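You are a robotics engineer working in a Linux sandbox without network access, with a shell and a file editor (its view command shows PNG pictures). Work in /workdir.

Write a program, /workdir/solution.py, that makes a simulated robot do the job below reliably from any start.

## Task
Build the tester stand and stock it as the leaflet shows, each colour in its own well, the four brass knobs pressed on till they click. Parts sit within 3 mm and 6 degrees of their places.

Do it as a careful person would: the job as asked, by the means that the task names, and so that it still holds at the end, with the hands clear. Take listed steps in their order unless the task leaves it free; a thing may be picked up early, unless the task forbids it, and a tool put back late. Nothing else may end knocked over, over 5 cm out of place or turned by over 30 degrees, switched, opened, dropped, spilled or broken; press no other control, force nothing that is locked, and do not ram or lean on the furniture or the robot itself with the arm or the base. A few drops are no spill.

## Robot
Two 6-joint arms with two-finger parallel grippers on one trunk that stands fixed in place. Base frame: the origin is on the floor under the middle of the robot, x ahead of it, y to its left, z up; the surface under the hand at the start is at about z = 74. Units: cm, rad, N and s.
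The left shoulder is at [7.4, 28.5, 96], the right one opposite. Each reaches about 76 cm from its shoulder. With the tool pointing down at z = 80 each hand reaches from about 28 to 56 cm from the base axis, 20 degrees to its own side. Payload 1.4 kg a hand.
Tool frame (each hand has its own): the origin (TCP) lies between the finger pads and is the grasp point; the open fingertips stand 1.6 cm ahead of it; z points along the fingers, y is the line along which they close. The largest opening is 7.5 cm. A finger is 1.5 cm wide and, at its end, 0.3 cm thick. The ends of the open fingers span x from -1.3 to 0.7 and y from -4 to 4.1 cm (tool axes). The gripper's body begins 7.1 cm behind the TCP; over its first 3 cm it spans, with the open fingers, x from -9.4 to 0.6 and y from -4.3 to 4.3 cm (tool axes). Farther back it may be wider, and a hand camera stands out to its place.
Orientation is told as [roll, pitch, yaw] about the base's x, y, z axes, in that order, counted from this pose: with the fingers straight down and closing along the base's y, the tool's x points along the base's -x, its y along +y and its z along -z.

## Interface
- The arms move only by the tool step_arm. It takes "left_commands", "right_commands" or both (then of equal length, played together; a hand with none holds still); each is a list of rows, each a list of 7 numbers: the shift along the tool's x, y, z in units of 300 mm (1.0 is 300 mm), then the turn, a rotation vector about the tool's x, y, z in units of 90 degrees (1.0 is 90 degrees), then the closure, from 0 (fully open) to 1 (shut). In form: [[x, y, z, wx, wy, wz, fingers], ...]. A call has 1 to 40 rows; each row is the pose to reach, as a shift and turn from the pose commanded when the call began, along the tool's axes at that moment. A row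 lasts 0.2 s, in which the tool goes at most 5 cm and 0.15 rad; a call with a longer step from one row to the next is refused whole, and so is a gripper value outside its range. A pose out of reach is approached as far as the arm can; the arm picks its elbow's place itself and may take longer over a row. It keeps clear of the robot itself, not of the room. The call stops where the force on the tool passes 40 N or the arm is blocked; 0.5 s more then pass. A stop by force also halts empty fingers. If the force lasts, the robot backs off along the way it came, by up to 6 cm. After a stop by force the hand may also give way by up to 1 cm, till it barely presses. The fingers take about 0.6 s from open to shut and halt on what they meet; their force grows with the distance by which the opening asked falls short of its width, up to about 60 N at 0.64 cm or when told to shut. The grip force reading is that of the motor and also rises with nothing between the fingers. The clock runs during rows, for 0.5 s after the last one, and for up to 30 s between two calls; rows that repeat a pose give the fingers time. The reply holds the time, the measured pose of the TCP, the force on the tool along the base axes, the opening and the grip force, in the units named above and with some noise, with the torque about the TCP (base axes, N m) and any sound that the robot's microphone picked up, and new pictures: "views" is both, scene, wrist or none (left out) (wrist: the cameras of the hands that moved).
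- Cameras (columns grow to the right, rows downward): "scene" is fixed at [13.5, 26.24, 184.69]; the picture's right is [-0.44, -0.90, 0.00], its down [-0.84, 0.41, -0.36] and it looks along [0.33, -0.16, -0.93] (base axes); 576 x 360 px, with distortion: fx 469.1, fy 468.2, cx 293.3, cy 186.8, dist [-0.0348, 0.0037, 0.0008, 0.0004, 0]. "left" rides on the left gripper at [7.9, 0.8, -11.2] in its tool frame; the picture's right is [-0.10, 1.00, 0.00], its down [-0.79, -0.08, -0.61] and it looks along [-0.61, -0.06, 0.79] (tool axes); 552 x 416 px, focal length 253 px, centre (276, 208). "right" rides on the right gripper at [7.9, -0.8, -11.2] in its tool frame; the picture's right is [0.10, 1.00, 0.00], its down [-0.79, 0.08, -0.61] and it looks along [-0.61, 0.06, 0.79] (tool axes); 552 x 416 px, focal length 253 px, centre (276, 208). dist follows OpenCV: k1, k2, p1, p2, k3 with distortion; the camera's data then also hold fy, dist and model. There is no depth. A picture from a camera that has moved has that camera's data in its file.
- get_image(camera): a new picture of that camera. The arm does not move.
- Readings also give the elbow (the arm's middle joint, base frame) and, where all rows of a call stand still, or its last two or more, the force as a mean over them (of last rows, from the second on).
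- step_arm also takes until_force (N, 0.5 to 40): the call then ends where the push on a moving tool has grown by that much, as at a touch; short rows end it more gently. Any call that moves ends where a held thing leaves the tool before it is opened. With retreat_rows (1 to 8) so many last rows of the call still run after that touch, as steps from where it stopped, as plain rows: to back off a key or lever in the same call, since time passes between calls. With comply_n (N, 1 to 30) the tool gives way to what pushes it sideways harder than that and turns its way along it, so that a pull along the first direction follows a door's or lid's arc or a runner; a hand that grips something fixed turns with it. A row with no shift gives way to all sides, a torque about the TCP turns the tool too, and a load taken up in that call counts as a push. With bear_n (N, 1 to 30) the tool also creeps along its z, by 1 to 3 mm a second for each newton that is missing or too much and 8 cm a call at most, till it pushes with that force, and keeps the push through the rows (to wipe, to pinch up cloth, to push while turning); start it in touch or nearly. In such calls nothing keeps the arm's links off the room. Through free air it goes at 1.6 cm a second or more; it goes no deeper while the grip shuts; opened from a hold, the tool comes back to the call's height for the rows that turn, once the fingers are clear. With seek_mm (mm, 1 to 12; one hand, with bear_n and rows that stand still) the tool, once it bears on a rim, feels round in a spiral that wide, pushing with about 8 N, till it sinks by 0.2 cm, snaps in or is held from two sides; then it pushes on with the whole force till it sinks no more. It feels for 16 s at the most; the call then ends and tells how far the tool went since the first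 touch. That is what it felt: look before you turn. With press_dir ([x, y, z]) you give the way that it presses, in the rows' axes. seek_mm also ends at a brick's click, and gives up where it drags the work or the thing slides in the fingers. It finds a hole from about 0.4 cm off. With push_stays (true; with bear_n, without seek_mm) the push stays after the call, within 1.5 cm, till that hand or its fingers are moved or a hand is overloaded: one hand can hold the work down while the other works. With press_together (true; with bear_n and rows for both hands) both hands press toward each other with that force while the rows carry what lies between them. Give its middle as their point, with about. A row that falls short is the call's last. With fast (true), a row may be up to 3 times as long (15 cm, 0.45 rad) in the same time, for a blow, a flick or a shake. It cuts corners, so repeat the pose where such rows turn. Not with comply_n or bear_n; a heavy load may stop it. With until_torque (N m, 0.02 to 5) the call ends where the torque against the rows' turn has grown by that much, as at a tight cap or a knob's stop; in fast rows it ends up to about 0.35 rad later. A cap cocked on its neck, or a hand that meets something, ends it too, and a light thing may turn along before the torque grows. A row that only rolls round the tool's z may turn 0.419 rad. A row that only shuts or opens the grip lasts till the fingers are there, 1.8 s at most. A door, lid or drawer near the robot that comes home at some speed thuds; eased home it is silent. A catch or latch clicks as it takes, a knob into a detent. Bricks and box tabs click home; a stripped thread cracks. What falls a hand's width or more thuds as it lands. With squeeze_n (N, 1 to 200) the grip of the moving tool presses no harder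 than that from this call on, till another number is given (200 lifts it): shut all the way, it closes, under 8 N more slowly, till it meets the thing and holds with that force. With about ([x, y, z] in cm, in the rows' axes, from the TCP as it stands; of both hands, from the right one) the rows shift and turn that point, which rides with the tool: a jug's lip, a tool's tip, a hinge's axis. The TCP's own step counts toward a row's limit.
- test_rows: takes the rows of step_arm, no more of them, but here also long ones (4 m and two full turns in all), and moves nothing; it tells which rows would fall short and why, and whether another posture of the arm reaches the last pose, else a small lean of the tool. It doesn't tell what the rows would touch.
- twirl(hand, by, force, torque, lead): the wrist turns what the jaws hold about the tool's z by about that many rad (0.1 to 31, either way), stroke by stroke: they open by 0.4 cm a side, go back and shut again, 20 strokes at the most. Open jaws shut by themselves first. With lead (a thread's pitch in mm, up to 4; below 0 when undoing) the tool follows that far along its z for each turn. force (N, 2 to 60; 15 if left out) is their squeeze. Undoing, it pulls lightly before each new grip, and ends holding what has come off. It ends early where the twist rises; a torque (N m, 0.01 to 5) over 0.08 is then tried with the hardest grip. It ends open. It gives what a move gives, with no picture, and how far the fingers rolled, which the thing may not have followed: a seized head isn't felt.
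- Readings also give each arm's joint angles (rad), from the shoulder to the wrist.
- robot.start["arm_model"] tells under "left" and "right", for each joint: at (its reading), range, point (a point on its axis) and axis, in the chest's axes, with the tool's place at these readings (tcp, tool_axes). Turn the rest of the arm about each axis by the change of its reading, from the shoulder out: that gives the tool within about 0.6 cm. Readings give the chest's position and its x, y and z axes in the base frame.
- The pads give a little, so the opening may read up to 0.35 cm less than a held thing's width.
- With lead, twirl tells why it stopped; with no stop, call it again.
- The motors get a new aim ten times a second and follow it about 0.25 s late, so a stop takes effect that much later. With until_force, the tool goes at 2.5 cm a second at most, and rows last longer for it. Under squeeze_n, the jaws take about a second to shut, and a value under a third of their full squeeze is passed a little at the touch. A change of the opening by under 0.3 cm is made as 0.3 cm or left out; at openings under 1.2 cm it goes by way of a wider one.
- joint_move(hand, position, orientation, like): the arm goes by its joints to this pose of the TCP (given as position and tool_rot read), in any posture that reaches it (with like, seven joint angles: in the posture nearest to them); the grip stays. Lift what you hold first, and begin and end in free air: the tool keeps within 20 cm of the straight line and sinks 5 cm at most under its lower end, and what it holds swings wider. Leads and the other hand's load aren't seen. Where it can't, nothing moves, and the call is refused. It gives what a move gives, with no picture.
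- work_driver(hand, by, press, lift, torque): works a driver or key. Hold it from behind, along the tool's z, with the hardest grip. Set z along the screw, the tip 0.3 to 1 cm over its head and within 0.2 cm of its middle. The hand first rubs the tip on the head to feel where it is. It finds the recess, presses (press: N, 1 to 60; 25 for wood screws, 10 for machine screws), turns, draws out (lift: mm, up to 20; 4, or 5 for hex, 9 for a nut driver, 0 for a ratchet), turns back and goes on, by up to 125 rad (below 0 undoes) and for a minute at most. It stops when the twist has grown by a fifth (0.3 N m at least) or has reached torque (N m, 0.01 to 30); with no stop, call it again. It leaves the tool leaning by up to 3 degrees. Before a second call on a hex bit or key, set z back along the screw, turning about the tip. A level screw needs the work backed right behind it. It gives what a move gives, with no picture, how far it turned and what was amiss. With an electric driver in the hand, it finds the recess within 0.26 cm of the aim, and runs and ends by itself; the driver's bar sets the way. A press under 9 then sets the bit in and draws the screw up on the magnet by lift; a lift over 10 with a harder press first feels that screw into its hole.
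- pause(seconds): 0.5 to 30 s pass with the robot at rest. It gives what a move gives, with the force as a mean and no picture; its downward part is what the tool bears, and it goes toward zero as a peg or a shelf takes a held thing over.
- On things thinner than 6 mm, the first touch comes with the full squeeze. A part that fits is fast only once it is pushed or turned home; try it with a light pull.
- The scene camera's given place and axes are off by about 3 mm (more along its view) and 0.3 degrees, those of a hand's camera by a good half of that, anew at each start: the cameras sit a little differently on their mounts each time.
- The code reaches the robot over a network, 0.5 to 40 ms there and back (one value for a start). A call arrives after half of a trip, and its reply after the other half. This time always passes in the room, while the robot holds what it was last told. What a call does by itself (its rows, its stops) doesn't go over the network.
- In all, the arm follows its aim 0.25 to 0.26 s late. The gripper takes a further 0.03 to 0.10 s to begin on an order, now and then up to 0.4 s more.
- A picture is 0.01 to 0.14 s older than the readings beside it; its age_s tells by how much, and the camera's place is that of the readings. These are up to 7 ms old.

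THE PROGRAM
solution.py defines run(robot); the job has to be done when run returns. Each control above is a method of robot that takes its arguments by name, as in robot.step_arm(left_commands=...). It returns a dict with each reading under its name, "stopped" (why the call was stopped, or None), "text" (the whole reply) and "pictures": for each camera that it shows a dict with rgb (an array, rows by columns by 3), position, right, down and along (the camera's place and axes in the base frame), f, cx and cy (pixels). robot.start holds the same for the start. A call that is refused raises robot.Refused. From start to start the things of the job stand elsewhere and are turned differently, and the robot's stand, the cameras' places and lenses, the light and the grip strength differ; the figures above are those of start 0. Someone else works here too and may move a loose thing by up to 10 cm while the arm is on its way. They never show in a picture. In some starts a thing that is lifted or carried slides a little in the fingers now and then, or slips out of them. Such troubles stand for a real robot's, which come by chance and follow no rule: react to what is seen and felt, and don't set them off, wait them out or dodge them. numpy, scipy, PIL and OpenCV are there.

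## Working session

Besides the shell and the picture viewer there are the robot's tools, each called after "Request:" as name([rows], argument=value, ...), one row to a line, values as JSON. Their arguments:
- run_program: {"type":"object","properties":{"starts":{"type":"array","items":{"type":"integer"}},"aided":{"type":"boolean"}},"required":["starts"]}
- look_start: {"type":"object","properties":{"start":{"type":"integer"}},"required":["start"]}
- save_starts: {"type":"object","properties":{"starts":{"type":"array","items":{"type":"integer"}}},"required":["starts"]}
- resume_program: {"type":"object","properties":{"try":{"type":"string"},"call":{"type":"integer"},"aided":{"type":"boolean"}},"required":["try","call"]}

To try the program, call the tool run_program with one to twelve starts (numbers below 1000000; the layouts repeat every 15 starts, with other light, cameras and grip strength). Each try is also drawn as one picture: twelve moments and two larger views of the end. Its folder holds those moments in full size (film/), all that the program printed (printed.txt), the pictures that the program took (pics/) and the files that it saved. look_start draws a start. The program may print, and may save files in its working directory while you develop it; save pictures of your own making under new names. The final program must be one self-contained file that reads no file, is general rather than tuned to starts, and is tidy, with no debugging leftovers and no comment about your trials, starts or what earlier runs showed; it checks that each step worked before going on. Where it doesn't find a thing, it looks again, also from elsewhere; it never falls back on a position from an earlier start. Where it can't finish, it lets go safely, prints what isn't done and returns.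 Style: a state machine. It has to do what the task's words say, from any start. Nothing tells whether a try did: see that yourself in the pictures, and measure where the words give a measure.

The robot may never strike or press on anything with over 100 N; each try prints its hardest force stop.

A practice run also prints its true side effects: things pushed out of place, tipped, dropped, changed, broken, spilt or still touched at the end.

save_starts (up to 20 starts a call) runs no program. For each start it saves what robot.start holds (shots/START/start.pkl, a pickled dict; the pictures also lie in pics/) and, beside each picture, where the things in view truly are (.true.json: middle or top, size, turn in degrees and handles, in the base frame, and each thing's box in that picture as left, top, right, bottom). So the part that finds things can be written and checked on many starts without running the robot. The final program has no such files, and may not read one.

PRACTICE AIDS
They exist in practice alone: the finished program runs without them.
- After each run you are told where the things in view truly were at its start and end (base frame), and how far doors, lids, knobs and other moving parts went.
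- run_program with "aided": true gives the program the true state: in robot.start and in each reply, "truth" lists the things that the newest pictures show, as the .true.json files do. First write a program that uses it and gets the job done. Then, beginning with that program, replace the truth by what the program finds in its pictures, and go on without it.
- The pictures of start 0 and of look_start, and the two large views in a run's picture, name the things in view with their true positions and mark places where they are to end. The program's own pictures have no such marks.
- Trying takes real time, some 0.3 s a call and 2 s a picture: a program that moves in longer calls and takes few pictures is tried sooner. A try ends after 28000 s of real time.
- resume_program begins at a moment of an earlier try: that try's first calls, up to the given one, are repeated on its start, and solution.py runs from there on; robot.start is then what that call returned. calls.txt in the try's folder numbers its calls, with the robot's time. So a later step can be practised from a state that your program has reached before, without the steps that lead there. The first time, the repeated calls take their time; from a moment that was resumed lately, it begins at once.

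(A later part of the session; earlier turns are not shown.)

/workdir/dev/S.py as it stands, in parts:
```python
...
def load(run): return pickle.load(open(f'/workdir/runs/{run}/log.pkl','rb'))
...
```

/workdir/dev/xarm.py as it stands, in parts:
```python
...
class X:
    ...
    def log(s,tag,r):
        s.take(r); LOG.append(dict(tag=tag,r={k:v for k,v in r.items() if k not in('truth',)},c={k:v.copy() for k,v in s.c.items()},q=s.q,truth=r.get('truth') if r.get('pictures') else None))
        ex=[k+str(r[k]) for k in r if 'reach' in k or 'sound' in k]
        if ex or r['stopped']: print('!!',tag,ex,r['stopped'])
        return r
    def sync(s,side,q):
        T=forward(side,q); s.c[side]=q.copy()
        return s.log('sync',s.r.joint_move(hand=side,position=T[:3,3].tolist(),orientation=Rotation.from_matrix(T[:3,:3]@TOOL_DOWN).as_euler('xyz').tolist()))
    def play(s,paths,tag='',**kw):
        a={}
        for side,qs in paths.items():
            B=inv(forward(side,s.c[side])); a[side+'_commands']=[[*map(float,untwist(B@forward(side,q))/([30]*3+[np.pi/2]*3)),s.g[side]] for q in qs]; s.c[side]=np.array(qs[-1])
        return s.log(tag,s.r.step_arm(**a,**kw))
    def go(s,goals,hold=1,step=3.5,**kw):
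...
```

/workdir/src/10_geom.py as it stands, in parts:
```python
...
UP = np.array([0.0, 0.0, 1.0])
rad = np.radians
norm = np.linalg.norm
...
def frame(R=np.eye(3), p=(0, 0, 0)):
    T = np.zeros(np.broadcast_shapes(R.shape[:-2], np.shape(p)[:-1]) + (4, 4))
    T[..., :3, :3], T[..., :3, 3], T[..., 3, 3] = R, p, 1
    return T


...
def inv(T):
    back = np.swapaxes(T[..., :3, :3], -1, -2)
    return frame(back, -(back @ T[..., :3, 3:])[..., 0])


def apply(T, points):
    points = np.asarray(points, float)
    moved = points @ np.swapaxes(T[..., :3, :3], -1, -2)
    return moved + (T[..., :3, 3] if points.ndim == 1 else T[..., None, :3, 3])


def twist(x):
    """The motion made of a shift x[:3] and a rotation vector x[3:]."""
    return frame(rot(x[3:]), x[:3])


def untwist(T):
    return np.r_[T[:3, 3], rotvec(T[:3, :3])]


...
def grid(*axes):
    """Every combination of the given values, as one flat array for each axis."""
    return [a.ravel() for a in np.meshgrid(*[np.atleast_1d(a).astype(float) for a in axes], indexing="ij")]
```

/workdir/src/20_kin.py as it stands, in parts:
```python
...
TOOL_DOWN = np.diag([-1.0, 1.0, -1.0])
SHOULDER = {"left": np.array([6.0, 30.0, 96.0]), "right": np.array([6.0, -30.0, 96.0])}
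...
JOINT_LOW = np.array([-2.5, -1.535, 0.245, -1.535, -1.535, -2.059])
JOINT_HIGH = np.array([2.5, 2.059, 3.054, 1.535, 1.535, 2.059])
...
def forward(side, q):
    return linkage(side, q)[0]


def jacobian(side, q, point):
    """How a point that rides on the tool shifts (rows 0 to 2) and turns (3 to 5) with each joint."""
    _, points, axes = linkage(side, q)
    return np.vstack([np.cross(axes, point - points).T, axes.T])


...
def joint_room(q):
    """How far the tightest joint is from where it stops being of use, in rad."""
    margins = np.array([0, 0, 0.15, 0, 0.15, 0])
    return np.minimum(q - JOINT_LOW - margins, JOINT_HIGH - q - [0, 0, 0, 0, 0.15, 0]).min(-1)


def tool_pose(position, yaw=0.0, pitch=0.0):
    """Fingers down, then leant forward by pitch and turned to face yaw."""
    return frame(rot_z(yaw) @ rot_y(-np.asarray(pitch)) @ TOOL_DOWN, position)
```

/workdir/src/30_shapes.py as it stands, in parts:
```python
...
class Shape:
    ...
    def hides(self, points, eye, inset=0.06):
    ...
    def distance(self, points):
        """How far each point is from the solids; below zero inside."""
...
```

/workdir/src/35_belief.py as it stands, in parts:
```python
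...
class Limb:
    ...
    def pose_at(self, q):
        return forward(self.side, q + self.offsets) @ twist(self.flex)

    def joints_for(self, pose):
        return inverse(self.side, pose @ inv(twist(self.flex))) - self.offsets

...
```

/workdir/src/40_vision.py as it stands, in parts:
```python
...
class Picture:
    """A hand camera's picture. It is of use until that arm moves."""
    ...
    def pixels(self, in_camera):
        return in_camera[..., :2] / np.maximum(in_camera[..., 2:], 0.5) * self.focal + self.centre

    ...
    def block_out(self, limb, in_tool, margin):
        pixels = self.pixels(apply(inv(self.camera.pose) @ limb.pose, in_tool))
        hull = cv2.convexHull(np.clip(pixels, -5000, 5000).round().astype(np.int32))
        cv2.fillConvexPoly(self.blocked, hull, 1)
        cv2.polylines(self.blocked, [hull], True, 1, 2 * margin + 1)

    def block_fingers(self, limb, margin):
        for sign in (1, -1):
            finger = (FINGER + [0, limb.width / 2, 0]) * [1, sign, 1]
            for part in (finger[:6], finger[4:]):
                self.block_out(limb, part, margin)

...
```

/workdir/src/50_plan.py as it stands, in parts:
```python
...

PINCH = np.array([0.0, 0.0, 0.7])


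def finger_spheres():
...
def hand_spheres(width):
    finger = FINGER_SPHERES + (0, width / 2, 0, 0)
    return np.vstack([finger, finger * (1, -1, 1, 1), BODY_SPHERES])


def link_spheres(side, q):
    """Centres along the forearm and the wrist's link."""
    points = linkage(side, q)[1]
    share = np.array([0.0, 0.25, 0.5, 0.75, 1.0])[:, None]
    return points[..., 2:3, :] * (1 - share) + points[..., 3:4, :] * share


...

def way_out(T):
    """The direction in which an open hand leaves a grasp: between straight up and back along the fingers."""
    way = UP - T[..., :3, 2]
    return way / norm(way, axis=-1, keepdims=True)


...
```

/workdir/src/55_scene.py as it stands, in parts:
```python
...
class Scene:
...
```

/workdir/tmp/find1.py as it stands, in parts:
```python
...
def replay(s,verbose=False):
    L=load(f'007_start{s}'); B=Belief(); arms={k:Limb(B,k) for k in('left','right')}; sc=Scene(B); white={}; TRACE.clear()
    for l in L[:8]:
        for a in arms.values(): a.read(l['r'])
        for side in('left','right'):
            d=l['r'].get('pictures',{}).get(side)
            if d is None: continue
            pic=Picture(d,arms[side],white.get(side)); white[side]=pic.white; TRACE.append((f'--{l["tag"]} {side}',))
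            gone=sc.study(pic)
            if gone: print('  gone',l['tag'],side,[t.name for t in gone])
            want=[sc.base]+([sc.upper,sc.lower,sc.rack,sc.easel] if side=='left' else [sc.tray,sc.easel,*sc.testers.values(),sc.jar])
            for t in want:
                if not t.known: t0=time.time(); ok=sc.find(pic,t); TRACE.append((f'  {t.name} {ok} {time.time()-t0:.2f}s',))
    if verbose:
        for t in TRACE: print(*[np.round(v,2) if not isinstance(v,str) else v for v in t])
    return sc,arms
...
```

```bash
cd /workdir && df -h . | tail -1
cat > src/60_arm.py <<'E'


# ---------------------------------------------------------------- moving the arms

class Trouble(Exception):
    """Something did not go as it should."""


class Arm(Limb):
    """A soft arm: a joint only moves while its command leads it by enough to overcome its friction."""

    STIFFNESS = np.array([80.0, 80.0, 80.0, 10.0, 10.0, 10.0])
    LEADS = np.array([[-4, -22, -15, -12, -9, -12], [4, 16, 13, 15, 9, 12]]) / 1000
    SMALLEST_STEP = np.array([2.5, 4, 4, 2, 2, 3]) / 1000

    def __init__(self, body, side):
        super().__init__(body.belief, side)
        self.body, self.leads = body, self.LEADS.copy()
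        self.command = self.load = self.white = None
        self.closure, self.synced = 0.0, False

    @property
    def other(self):
        return self.body.right if self.side == "left" else self.body.left

    def spheres(self, q, width, load):
        """Centres (a row for each set of joints) and radii of spheres that cover arm, hand and load."""
        own = hand_spheres(width)
        if load and self.load:
            points = apply(self.load.place, self.load.shape.edges[::4, :3])
            own = np.vstack([own, np.c_[points, np.full(len(points), 0.1)]])
        centres = np.concatenate([apply(self.pose_at(q), own[:, :3]), link_spheres(self.side, q + self.offsets)], -2)
        return centres, np.r_[own[:, 3], np.full(5, LINK_RADIUS)]

    def clearance(self, q, things, width=None, load=True, cap=3.0, shy=False):
        """The least gap to the things at each set of joints; when shy, also to the other arm."""
        centres, radii = self.spheres(q, self.width if width is None else width, load)
        gaps = clearance(centres, radii, [t for t in things if t is not self.load], cap)
        if shy:
            theirs, sizes = self.other.spheres(self.other.q, self.other.width, True)
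            mine, others = ((r > 0.9) | (np.arange(len(r)) % 5 == 0) for r in (radii, sizes))
            apart = norm(centres[:, mine, None] - theirs[others], axis=-1) - radii[mine, None] - sizes[others]
            gaps = np.minimum(gaps, apart.min((1, 2)) - 2.0)
        return gaps

    def rows(self, commands):
        back = inv(forward(self.side, self.command))
        scale = np.repeat([30, np.pi / 2], 3)
        return [[*map(float, untwist(back @ forward(self.side, q)) / scale), self.closure] for q in commands]

    def play(self, commands, **options):
        """Sends joint commands, a row for each and more where a step would be too long."""
        rows = [self.command]
        for q in commands:
            q = within_reach(q)
            step = untwist(inv(forward(self.side, rows[-1])) @ forward(self.side, q))
            parts = int(max(norm(step[:3]) / 4.3, norm(step[3:]) / 0.13)) + 1
            rows += list(np.linspace(rows[-1], q, parts + 1)[1:])
        for first in range(1, len(rows), 40):
            chunk = rows[first:first + 40]
            reply = self.body.call("step_arm", **{f"{self.side}_commands": self.rows(chunk)}, **options)
            self.command = chunk[-1]
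            if reply["stopped"]:
                self.command, self.synced = self.q, False
                raise Trouble(f"the {self.side} arm {reply['stopped']}")
        return reply

    def sync(self):
        """Sets the command anew, in free air, so that it is known exactly."""
        self.command = within_reach(self.q + self.leads.mean(0), 0.03)
        T = forward(self.side, self.command)
        angles = Rotation.from_matrix(T[:3, :3] @ TOOL_DOWN).as_euler("xyz")
        self.body.call("joint_move", hand=self.side, position=T[:3, 3].tolist(), orientation=angles.tolist())
        self.synced = True

    def lead_for(self, change):
        return np.where(np.abs(change) < 1e-9, self.leads.mean(0), self.leads[(change > 0).astype(int), range(6)])

    def follow(self, path, rest=2):
        """Takes the joints through a path; those with next to nothing to do stay where they are."""
        path = np.vstack([self.q, path])
        idle = np.abs(path - self.q).max(0) < self.SMALLEST_STEP
        path[:, idle] = self.q[idle]
        commands = path[1:] + [self.lead_for(change) for change in np.diff(path, axis=0)]
        return self.play(list(commands) + [commands[-1]] * rest)

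    def trim(self, goal):
        """One small step in free air, which also teaches how much lead the joints need."""
        change = goal - self.q
        self.follow([goal], rest=1)
        for joint in np.flatnonzero(np.abs(change) >= self.SMALLEST_STEP):
            way = int(change[joint] > 0)
            learnt = self.leads[way, joint] + 0.6 * (goal - self.q)[joint]
            self.leads[way, joint] = np.clip(learnt, *(self.LEADS[way, joint] + np.array([-1.2, 1.2]) * self.LEADS[1, joint]))

    def straight(self, pose, pace=0.6, rest=2):
        """Moves the tool along a straight line, by pace cm a row."""
        start = self.pose
        step = untwist(inv(start) @ pose)
        count = int(max(norm(step[:3]), 25 * norm(step[3:])) / pace) + 1
        path = self.joints_for(np.array([start @ twist(step * share) for share in np.arange(1, count + 1) / count]))
        if joint_room(path).min() < -0.1:
            raise Trouble(f"the {self.side} arm can't reach")
        return self.follow(path, rest)

    def travel(self, goal, things):
        if not self.synced:
            self.sync()
        stops = route(self, goal, things)
        path = []
        for start, end in zip(stops, stops[1:]):
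            count = int(sweep(self, start, end) / 2.6 + 2.5)
            shares = np.arange(1, count + 1) / count
            path += list(start + np.outer(shares - 0.6 * np.sin(2 * np.pi * shares) / (2 * np.pi), end - start))
        self.follow(path, rest=3)

    def push(self, goal, force, point):
        """The command that presses down at a point with so many newtons while the joints are at goal."""
        torques = -force * jacobian(self.side, self.q + self.offsets, point)[2] / 100
        return goal + self.leads.mean(0) + torques / self.STIFFNESS

    def rest(self, rows=1, **options):
        """Takes the strain off the joints."""
        return self.play([self.q + self.leads.mean(0)] * rows, **options)

    def open(self, width):
        self.closure = max(0.0, 1 - width / 7.5)
        self.play([self.command] * 3)

    def shut(self, squeeze):
        self.closure = 1.0
        self.rest(6, squeeze_n=squeeze)


class Body:
    """Both arms and the line to the robot."""

    def __init__(self, robot, belief):
        self.robot, self.belief, self.clicks = robot, belief, 0
        self.left, self.right = self.arms = Arm(self, "left"), Arm(self, "right")
        self.read(robot.start)

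    def read(self, reply):
        for arm in self.arms:
            arm.read(reply)
        self.clicks += "click" in reply["text"]
        return reply

    def call(self, control, **arguments):
        return self.read(getattr(self.robot, control)(**arguments))

    def pictures(self, *arms):
        commands = {f"{arm.side}_commands": arm.rows([arm.command]) for arm in arms}
        reply, pictures = self.call("step_arm", views="wrist", **commands), []
        for arm in arms:
            picture = Picture(reply["pictures"][arm.side], arm, arm.white)
            picture.block_fingers(arm.other, 5)
            centres, radii = arm.other.spheres(arm.other.q, arm.other.width, False)
            picture.block_spheres(centres[radii > 0.9], radii[radii > 0.9] + 0.6)
            arm.white = picture.white
            pictures.append(picture)
        return pictures
E
python3 - <<'E'
p='/workdir/src/40_vision.py'; s=open(p).read()
s=s.replace('''        pixels = self.pixels(apply(inv(self.camera.pose) @ limb.pose, in_tool))
        hull = cv2.convexHull(np.clip(pixels, -5000, 5000).round().astype(np.int32))
        cv2.fillConvexPoly(self.blocked, hull, 1)
        cv2.polylines(self.blocked, [hull], True, 1, 2 * margin + 1)
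''','''        points = apply(inv(self.camera.pose) @ limb.pose, in_tool)
        if points[:, 2].min() > 0.5:
            hull = cv2.convexHull(np.clip(self.pixels(points), -5000, 5000).round().astype(np.int32))
            cv2.fillConvexPoly(self.blocked, hull, 1)
            cv2.polylines(self.blocked, [hull], True, 1, 2 * margin + 1)

    def block_spheres(self, centres, radii):
        for point, radius in zip(apply(inv(self.camera.pose), centres), radii):
            if point[2] > radius + 1:
                cv2.circle(self.blocked, self.pixels(point).round().astype(int).tolist(), int(self.focal * radius / point[2]), 1, -1)
''')
open(p,'w').write(s)
p='/workdir/src/20_kin.py'; s=open(p).read()
s=s.replace('''def tool_pose(''','''def within_reach(q, margin=0.0):
    return np.clip(q, JOINT_LOW + 0.02 + margin, JOINT_HIGH - 0.02 - margin)


def tool_pose(''')
open(p,'w').write(s)
p='/workdir/src/50_plan.py'; s=open(p).read()
s=s.replace("PINCH = np.array([0.0, 0.0, 0.7])\n","PINCH = np.array([0.0, 0.0, 0.7])\nLINK_RADIUS = 4.2\n")
s=s.replace('''def way_out(T):''','''def sweep(arm, start, end):
    """Roughly how far the hand goes between two sets of joints."""
    ends = apply(arm.pose_at(np.array([start, end])), [(0, 0, 0), (9, 0, -12), (-9, 0, -7)])
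    return max(norm(ends[1] - ends[0], axis=1).max(), 22 * np.abs(end - start).max())


def route(arm, goal, things):
    """Stops on a way to the goal that soon gains room from the things at both ends and keeps it in between."""
    def samples(start, end):
        return np.linspace(start, end, int(sweep(arm, start, end) / 1.5) + 2)

    def side_steps(q):
        pose = arm.pose_at(q)
        back = (SHOULDER[arm.side] - pose[:3, 3]) * (1, 1, 0)
        moves = [up * UP + away * back / norm(back) for up in (0, 3, 7, 12, 18) for away in (0, 4, 9, 16)]
        stops = arm.joints_for(frame(p=np.array(moves)) @ pose)
        return [q] + [stop for stop in stops[1:] if joint_room(stop) > 0]

    def shortfall(path):
        tips = arm.pose_at(path)[:, :3, 3]
        wanted = np.minimum(first + 0.25 * norm(tips - tips[0], axis=1), last + 0.25 * norm(tips - tips[-1], axis=1))
        return (np.minimum(wanted, 2.8) - arm.clearance(path, things, shy=True)).max()

    first, last = arm.clearance(np.array([arm.q, goal]), things, shy=True) - 0.1
    leaving, arriving = side_steps(arm.q), side_steps(goal)
    ways = [(sweep(arm, arm.q, a) + sweep(arm, a, b) + sweep(arm, b, goal) + 3 * bool(i) + 3 * bool(k), i, k)
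            for i, a in enumerate(leaving) for k, b in enumerate(arriving)]
    best, least = None, np.inf
    for _, i, k in sorted(ways)[:150]:
        stops = [arm.q] + leaving[i:i + bool(i)] + arriving[k:k + bool(k)] + [goal]
        short = shortfall(np.vstack([samples(a, b) for a, b in zip(stops, stops[1:])]))
        if short < least - 0.1:
            best, least = stops, short
        if least < 0.1:
            break
    if least > 1.5:
        raise Trouble(f"no clear way for the {arm.side} arm")
    return best


def viewpoint(arm, points, yaw, slope, distance, things):
    """Joints from which the camera sees the points, as nearly as may be from the given bearing, slope and distance."""
    middle = points.mean(0)
    turn, tilt, scale = grid(np.arange(-60, 61, 12), (-20, -10, 0, 10, 20), (0.85, 1, 1.2, 1.45))
    poses = tool_pose(np.zeros(3), yaw + rad(turn), rad(66 - slope - tilt))
    in_tool = apply(arm.camera.place, np.outer(scale * distance, (0, -0.24, 0.97)))
    poses[:, :3, 3] = middle - (poses[:, :3, :3] @ in_tool[:, :, None])[..., 0]
    q = arm.joints_for(poses)
    costs = (turn / 25) ** 2 + (tilt / 15) ** 2 + (np.log(scale) / 0.2) ** 2 + 0.5 * q[:, 4] ** 2
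    usable = np.flatnonzero(joint_room(q) > 0.1)
    theirs, sizes = arm.other.spheres(arm.other.q, arm.other.width, False)
    best, least = None, np.inf
    for i in usable[np.argsort(costs[usable])]:
        if costs[i] > least:
            break
        if arm.clearance(q[i:i + 1], things, shy=True, cap=4)[0] < 3.5:
            continue
        eye = (poses[i] @ arm.camera.place)[:3, 3]
        rays = np.linspace(points, eye, 16)[1:]
        hidden = (norm(rays[:, :, None] - theirs[sizes > 0.9], axis=-1) < sizes[sizes > 0.9] + 0.5).any((0, 2))
        for thing in things:
            hidden |= thing.shape.hides(apply(inv(thing.pose), points), apply(inv(thing.pose), eye))
        if costs[i] + 8 * hidden.mean() < least:
            best, least = q[i], costs[i] + 8 * hidden.mean()
    return best


def way_out(T):''')
open(p,'w').write(s)
E
```

```text
/dev/vda        252G  2.0G   80G   3% /
```

```bash
cd /workdir && ls -la . src dev tmp runs | head -120 && wc -l src/*.py
```

```text
.:
total 52
drwxr-xr-x  9 agent agent 4096 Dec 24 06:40 .
drwxr-xr-x 22 root  root  4096 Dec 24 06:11 ..
drwxr-xr-x  2 agent agent 4096 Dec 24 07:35 dev
drwxr-xr-x  2 agent agent 4096 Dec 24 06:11 pics
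drwxr-xr-x 22 agent agent 4096 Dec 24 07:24 runs
drwxr-xr-x 17 agent agent 4096 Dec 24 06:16 shots
-rw-r--r--  1 agent agent 9231 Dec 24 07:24 solution.py
drwxr-xr-x  2 agent agent 4096 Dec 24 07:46 src
drwxr-xr-x  3 agent agent 4096 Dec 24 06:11 start0
drwxr-xr-x  2 agent agent 4096 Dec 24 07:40 tmp

dev:
total 64
drwxr-xr-x 2 agent agent  4096 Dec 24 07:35 .
drwxr-xr-x 9 agent agent  4096 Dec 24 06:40 ..
-rw-r--r-- 1 agent agent  3077 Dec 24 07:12 S.py
-rw-r--r-- 1 agent agent  1773 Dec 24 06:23 arm1.py
-rw-r--r-- 1 agent agent  1587 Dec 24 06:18 base0.py
-rw-r--r-- 1 agent agent  2166 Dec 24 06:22 kin.py
-rw-r--r-- 1 agent agent   496 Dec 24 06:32 lm.py
-rw-r--r-- 1 agent agent   445 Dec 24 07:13 lx.py
-rw-r--r-- 1 agent agent  3202 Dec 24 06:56 meas.py
-rwxr-xr-x 1 agent agent   180 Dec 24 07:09 mk.sh
-rw-r--r-- 1 agent agent   861 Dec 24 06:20 mont.py
-rw-r--r-- 1 agent agent 10605 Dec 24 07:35 old_vision.py
-rw-r--r-- 1 agent agent  3923 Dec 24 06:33 vis0.py
-rw-r--r-- 1 agent agent  1859 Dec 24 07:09 xarm.py

runs:
total 88
drwxr-xr-x 22 agent agent 4096 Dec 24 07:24 .
drwxr-xr-x  9 agent agent 4096 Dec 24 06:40 ..
drwxr-xr-x  3 agent agent 4096 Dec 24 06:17 002_start1
drwxr-xr-x  4 agent agent 4096 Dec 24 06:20 003_start0
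drwxr-xr-x  4 agent agent 4096 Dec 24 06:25 004_start0
drwxr-xr-x  4 agent agent 4096 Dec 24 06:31 005_start0
drwxr-xr-x  4 agent agent 4096 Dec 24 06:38 006_start0
drwxr-xr-x  4 agent agent 4096 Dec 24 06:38 006_start1
drwxr-xr-x  4 agent agent 4096 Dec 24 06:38 006_start2
drwxr-xr-x  4 agent agent 4096 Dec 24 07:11 007_start0
drwxr-xr-x  4 agent agent 4096 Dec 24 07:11 007_start1
drwxr-xr-x  4 agent agent 4096 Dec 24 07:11 007_start10
drwxr-xr-x  4 agent agent 4096 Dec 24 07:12 007_start11
drwxr-xr-x  4 agent agent 4096 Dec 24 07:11 007_start2
drwxr-xr-x  4 agent agent 4096 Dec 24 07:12 007_start3
drwxr-xr-x  4 agent agent 4096 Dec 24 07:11 007_start4
drwxr-xr-x  4 agent agent 4096 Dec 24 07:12 007_start5
drwxr-xr-x  4 agent agent 4096 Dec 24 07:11 007_start6
drwxr-xr-x  4 agent agent 4096 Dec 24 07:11 007_start7
drwxr-xr-x  4 agent agent 4096 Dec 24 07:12 007_start8
drwxr-xr-x  4 agent agent 4096 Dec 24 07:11 007_start9
drwxr-xr-x  4 agent agent 4096 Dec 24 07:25 008_start0

src:
total 84
drwxr-xr-x 2 agent agent  4096 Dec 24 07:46 .
drwxr-xr-x 9 agent agent  4096 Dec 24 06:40 ..
-rw-r--r-- 1 agent agent  2730 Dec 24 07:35 10_geom.py
-rw-r--r-- 1 agent agent  3249 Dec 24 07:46 20_kin.py
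-rw-r--r-- 1 agent agent  4553 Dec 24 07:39 30_shapes.py
-rw-r--r-- 1 agent agent  4900 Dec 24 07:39 32_parts.py
-rw-r--r-- 1 agent agent  5178 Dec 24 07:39 35_belief.py
-rw-r--r-- 1 agent agent 13917 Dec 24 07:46 40_vision.py
-rw-r--r-- 1 agent agent  9160 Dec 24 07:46 50_plan.py
-rw-r--r-- 1 agent agent  4575 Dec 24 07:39 55_scene.py
-rw-r--r-- 1 agent agent  7554 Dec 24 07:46 60_arm.py

tmp:
total 22260
drwxr-xr-x 2 agent agent    4096 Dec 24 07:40 .
drwxr-xr-x 9 agent agent    4096 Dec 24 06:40 ..
-rw-r--r-- 1 agent agent 4437583 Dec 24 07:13 a.png
-rw-r--r-- 1 agent agent    1425 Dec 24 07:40 a.txt
-rw-r--r-- 1 agent agent 2521917 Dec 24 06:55 b.png
-rw-r--r-- 1 agent agent     814 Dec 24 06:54 b.py
-rw-r--r-- 1 agent agent    1431 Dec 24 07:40 b.txt
-rw-r--r-- 1 agent agent 3938268 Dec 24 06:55 c.png
-rw-r--r-- 1 agent agent  277011 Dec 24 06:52 cal.pkl
-rw-r--r-- 1 agent agent    1309 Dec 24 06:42 cal1.py
-rw-r--r-- 1 agent agent    2296 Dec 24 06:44 cal2.py
-rw-r--r-- 1 agent agent     727 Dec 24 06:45 cal3.py
-rw-r--r-- 1 agent agent    2502 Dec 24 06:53 cal4.py
-rw-r--r-- 1 agent agent   46850 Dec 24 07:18 cams007.pkl
-rw-r--r-- 1 agent agent   21091 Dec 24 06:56 cams5.pkl
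-rw-r--r-- 1 agent agent    1580 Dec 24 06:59 camsL.pkl
-rw-r--r-- 1 agent agent    2424 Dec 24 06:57 camsR.pkl
-rw-r--r-- 1 agent agent    2268 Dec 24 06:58 camsR2.pkl
-rw-r--r-- 1 agent agent    1744 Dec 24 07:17 col.py
-rw-r--r-- 1 agent agent     796 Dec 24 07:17 common.py
-rw-r--r-- 1 agent agent    1628 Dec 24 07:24 e_touch.py
-rw-r--r-- 1 agent agent    1977 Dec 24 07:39 find1.py
-rw-r--r-- 1 agent agent     749 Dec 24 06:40 gr.py
-rw-r--r-- 1 agent agent     525 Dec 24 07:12 j1.py
-rw-r--r-- 1 agent agent     597 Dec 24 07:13 j2.py
-rw-r--r-- 1 agent agent     423 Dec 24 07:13 j3.py
-rw-r--r-- 1 agent agent     676 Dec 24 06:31 k.py
-rw-r--r-- 1 agent agent     719 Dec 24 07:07 k2.py
-rw-r--r-- 1 agent agent    1109 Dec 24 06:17 lay.py
-rw-r--r-- 1 agent agent    4122 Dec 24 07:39 lay0.pkl
-rw-r--r-- 1 agent agent    4122 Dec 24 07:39 lay1.pkl
-rw-r--r-- 1 agent agent    4122 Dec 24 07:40 lay10.pkl
-rw-r--r-- 1 agent agent    4122 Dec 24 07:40 lay11.pkl
-rw-r--r-- 1 agent agent    4122 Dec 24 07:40 lay2.pkl
-rw-r--r-- 1 agent agent    4122 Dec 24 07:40 lay3.pkl
-rw-r--r-- 1 agent agent    4122 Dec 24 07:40 lay4.pkl
-rw-r--r-- 1 agent agent    4122 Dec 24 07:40 lay5.pkl
-rw-r--r-- 1 agent agent    4122 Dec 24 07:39 lay6.pkl
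-rw-r--r-- 1 agent agent    4122 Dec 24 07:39 lay7.pkl
-rw-r--r-- 1 agent agent    4122 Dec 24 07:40 lay8.pkl
-rw-r--r-- 1 agent agent    4122 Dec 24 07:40 lay9.pkl
-rw-r--r-- 1 agent agent     647 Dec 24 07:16 lf.py
-rw-r--r-- 1 agent agent    1299 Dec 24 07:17 lf2.py
-rw-r--r-- 1 agent agent 1655856 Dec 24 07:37 m.png
-rw-r--r-- 1 agent agent 2493718 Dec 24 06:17 m0.png
-rw-r--r-- 1 agent agent 2640917 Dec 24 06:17 m1.png
-rw-r--r-- 1 agent agent     496 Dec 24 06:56 m1.py
-rw-r--r-- 1 agent agent 2528201 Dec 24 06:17 m2.png
  110 src/10_geom.py
   72 src/20_kin.py
   94 src/30_shapes.py
   72 src/32_parts.py
  132 src/35_belief.py
  263 src/40_vision.py
  181 src/50_plan.py
   93 src/55_scene.py
  162 src/60_arm.py
 1179 total
```

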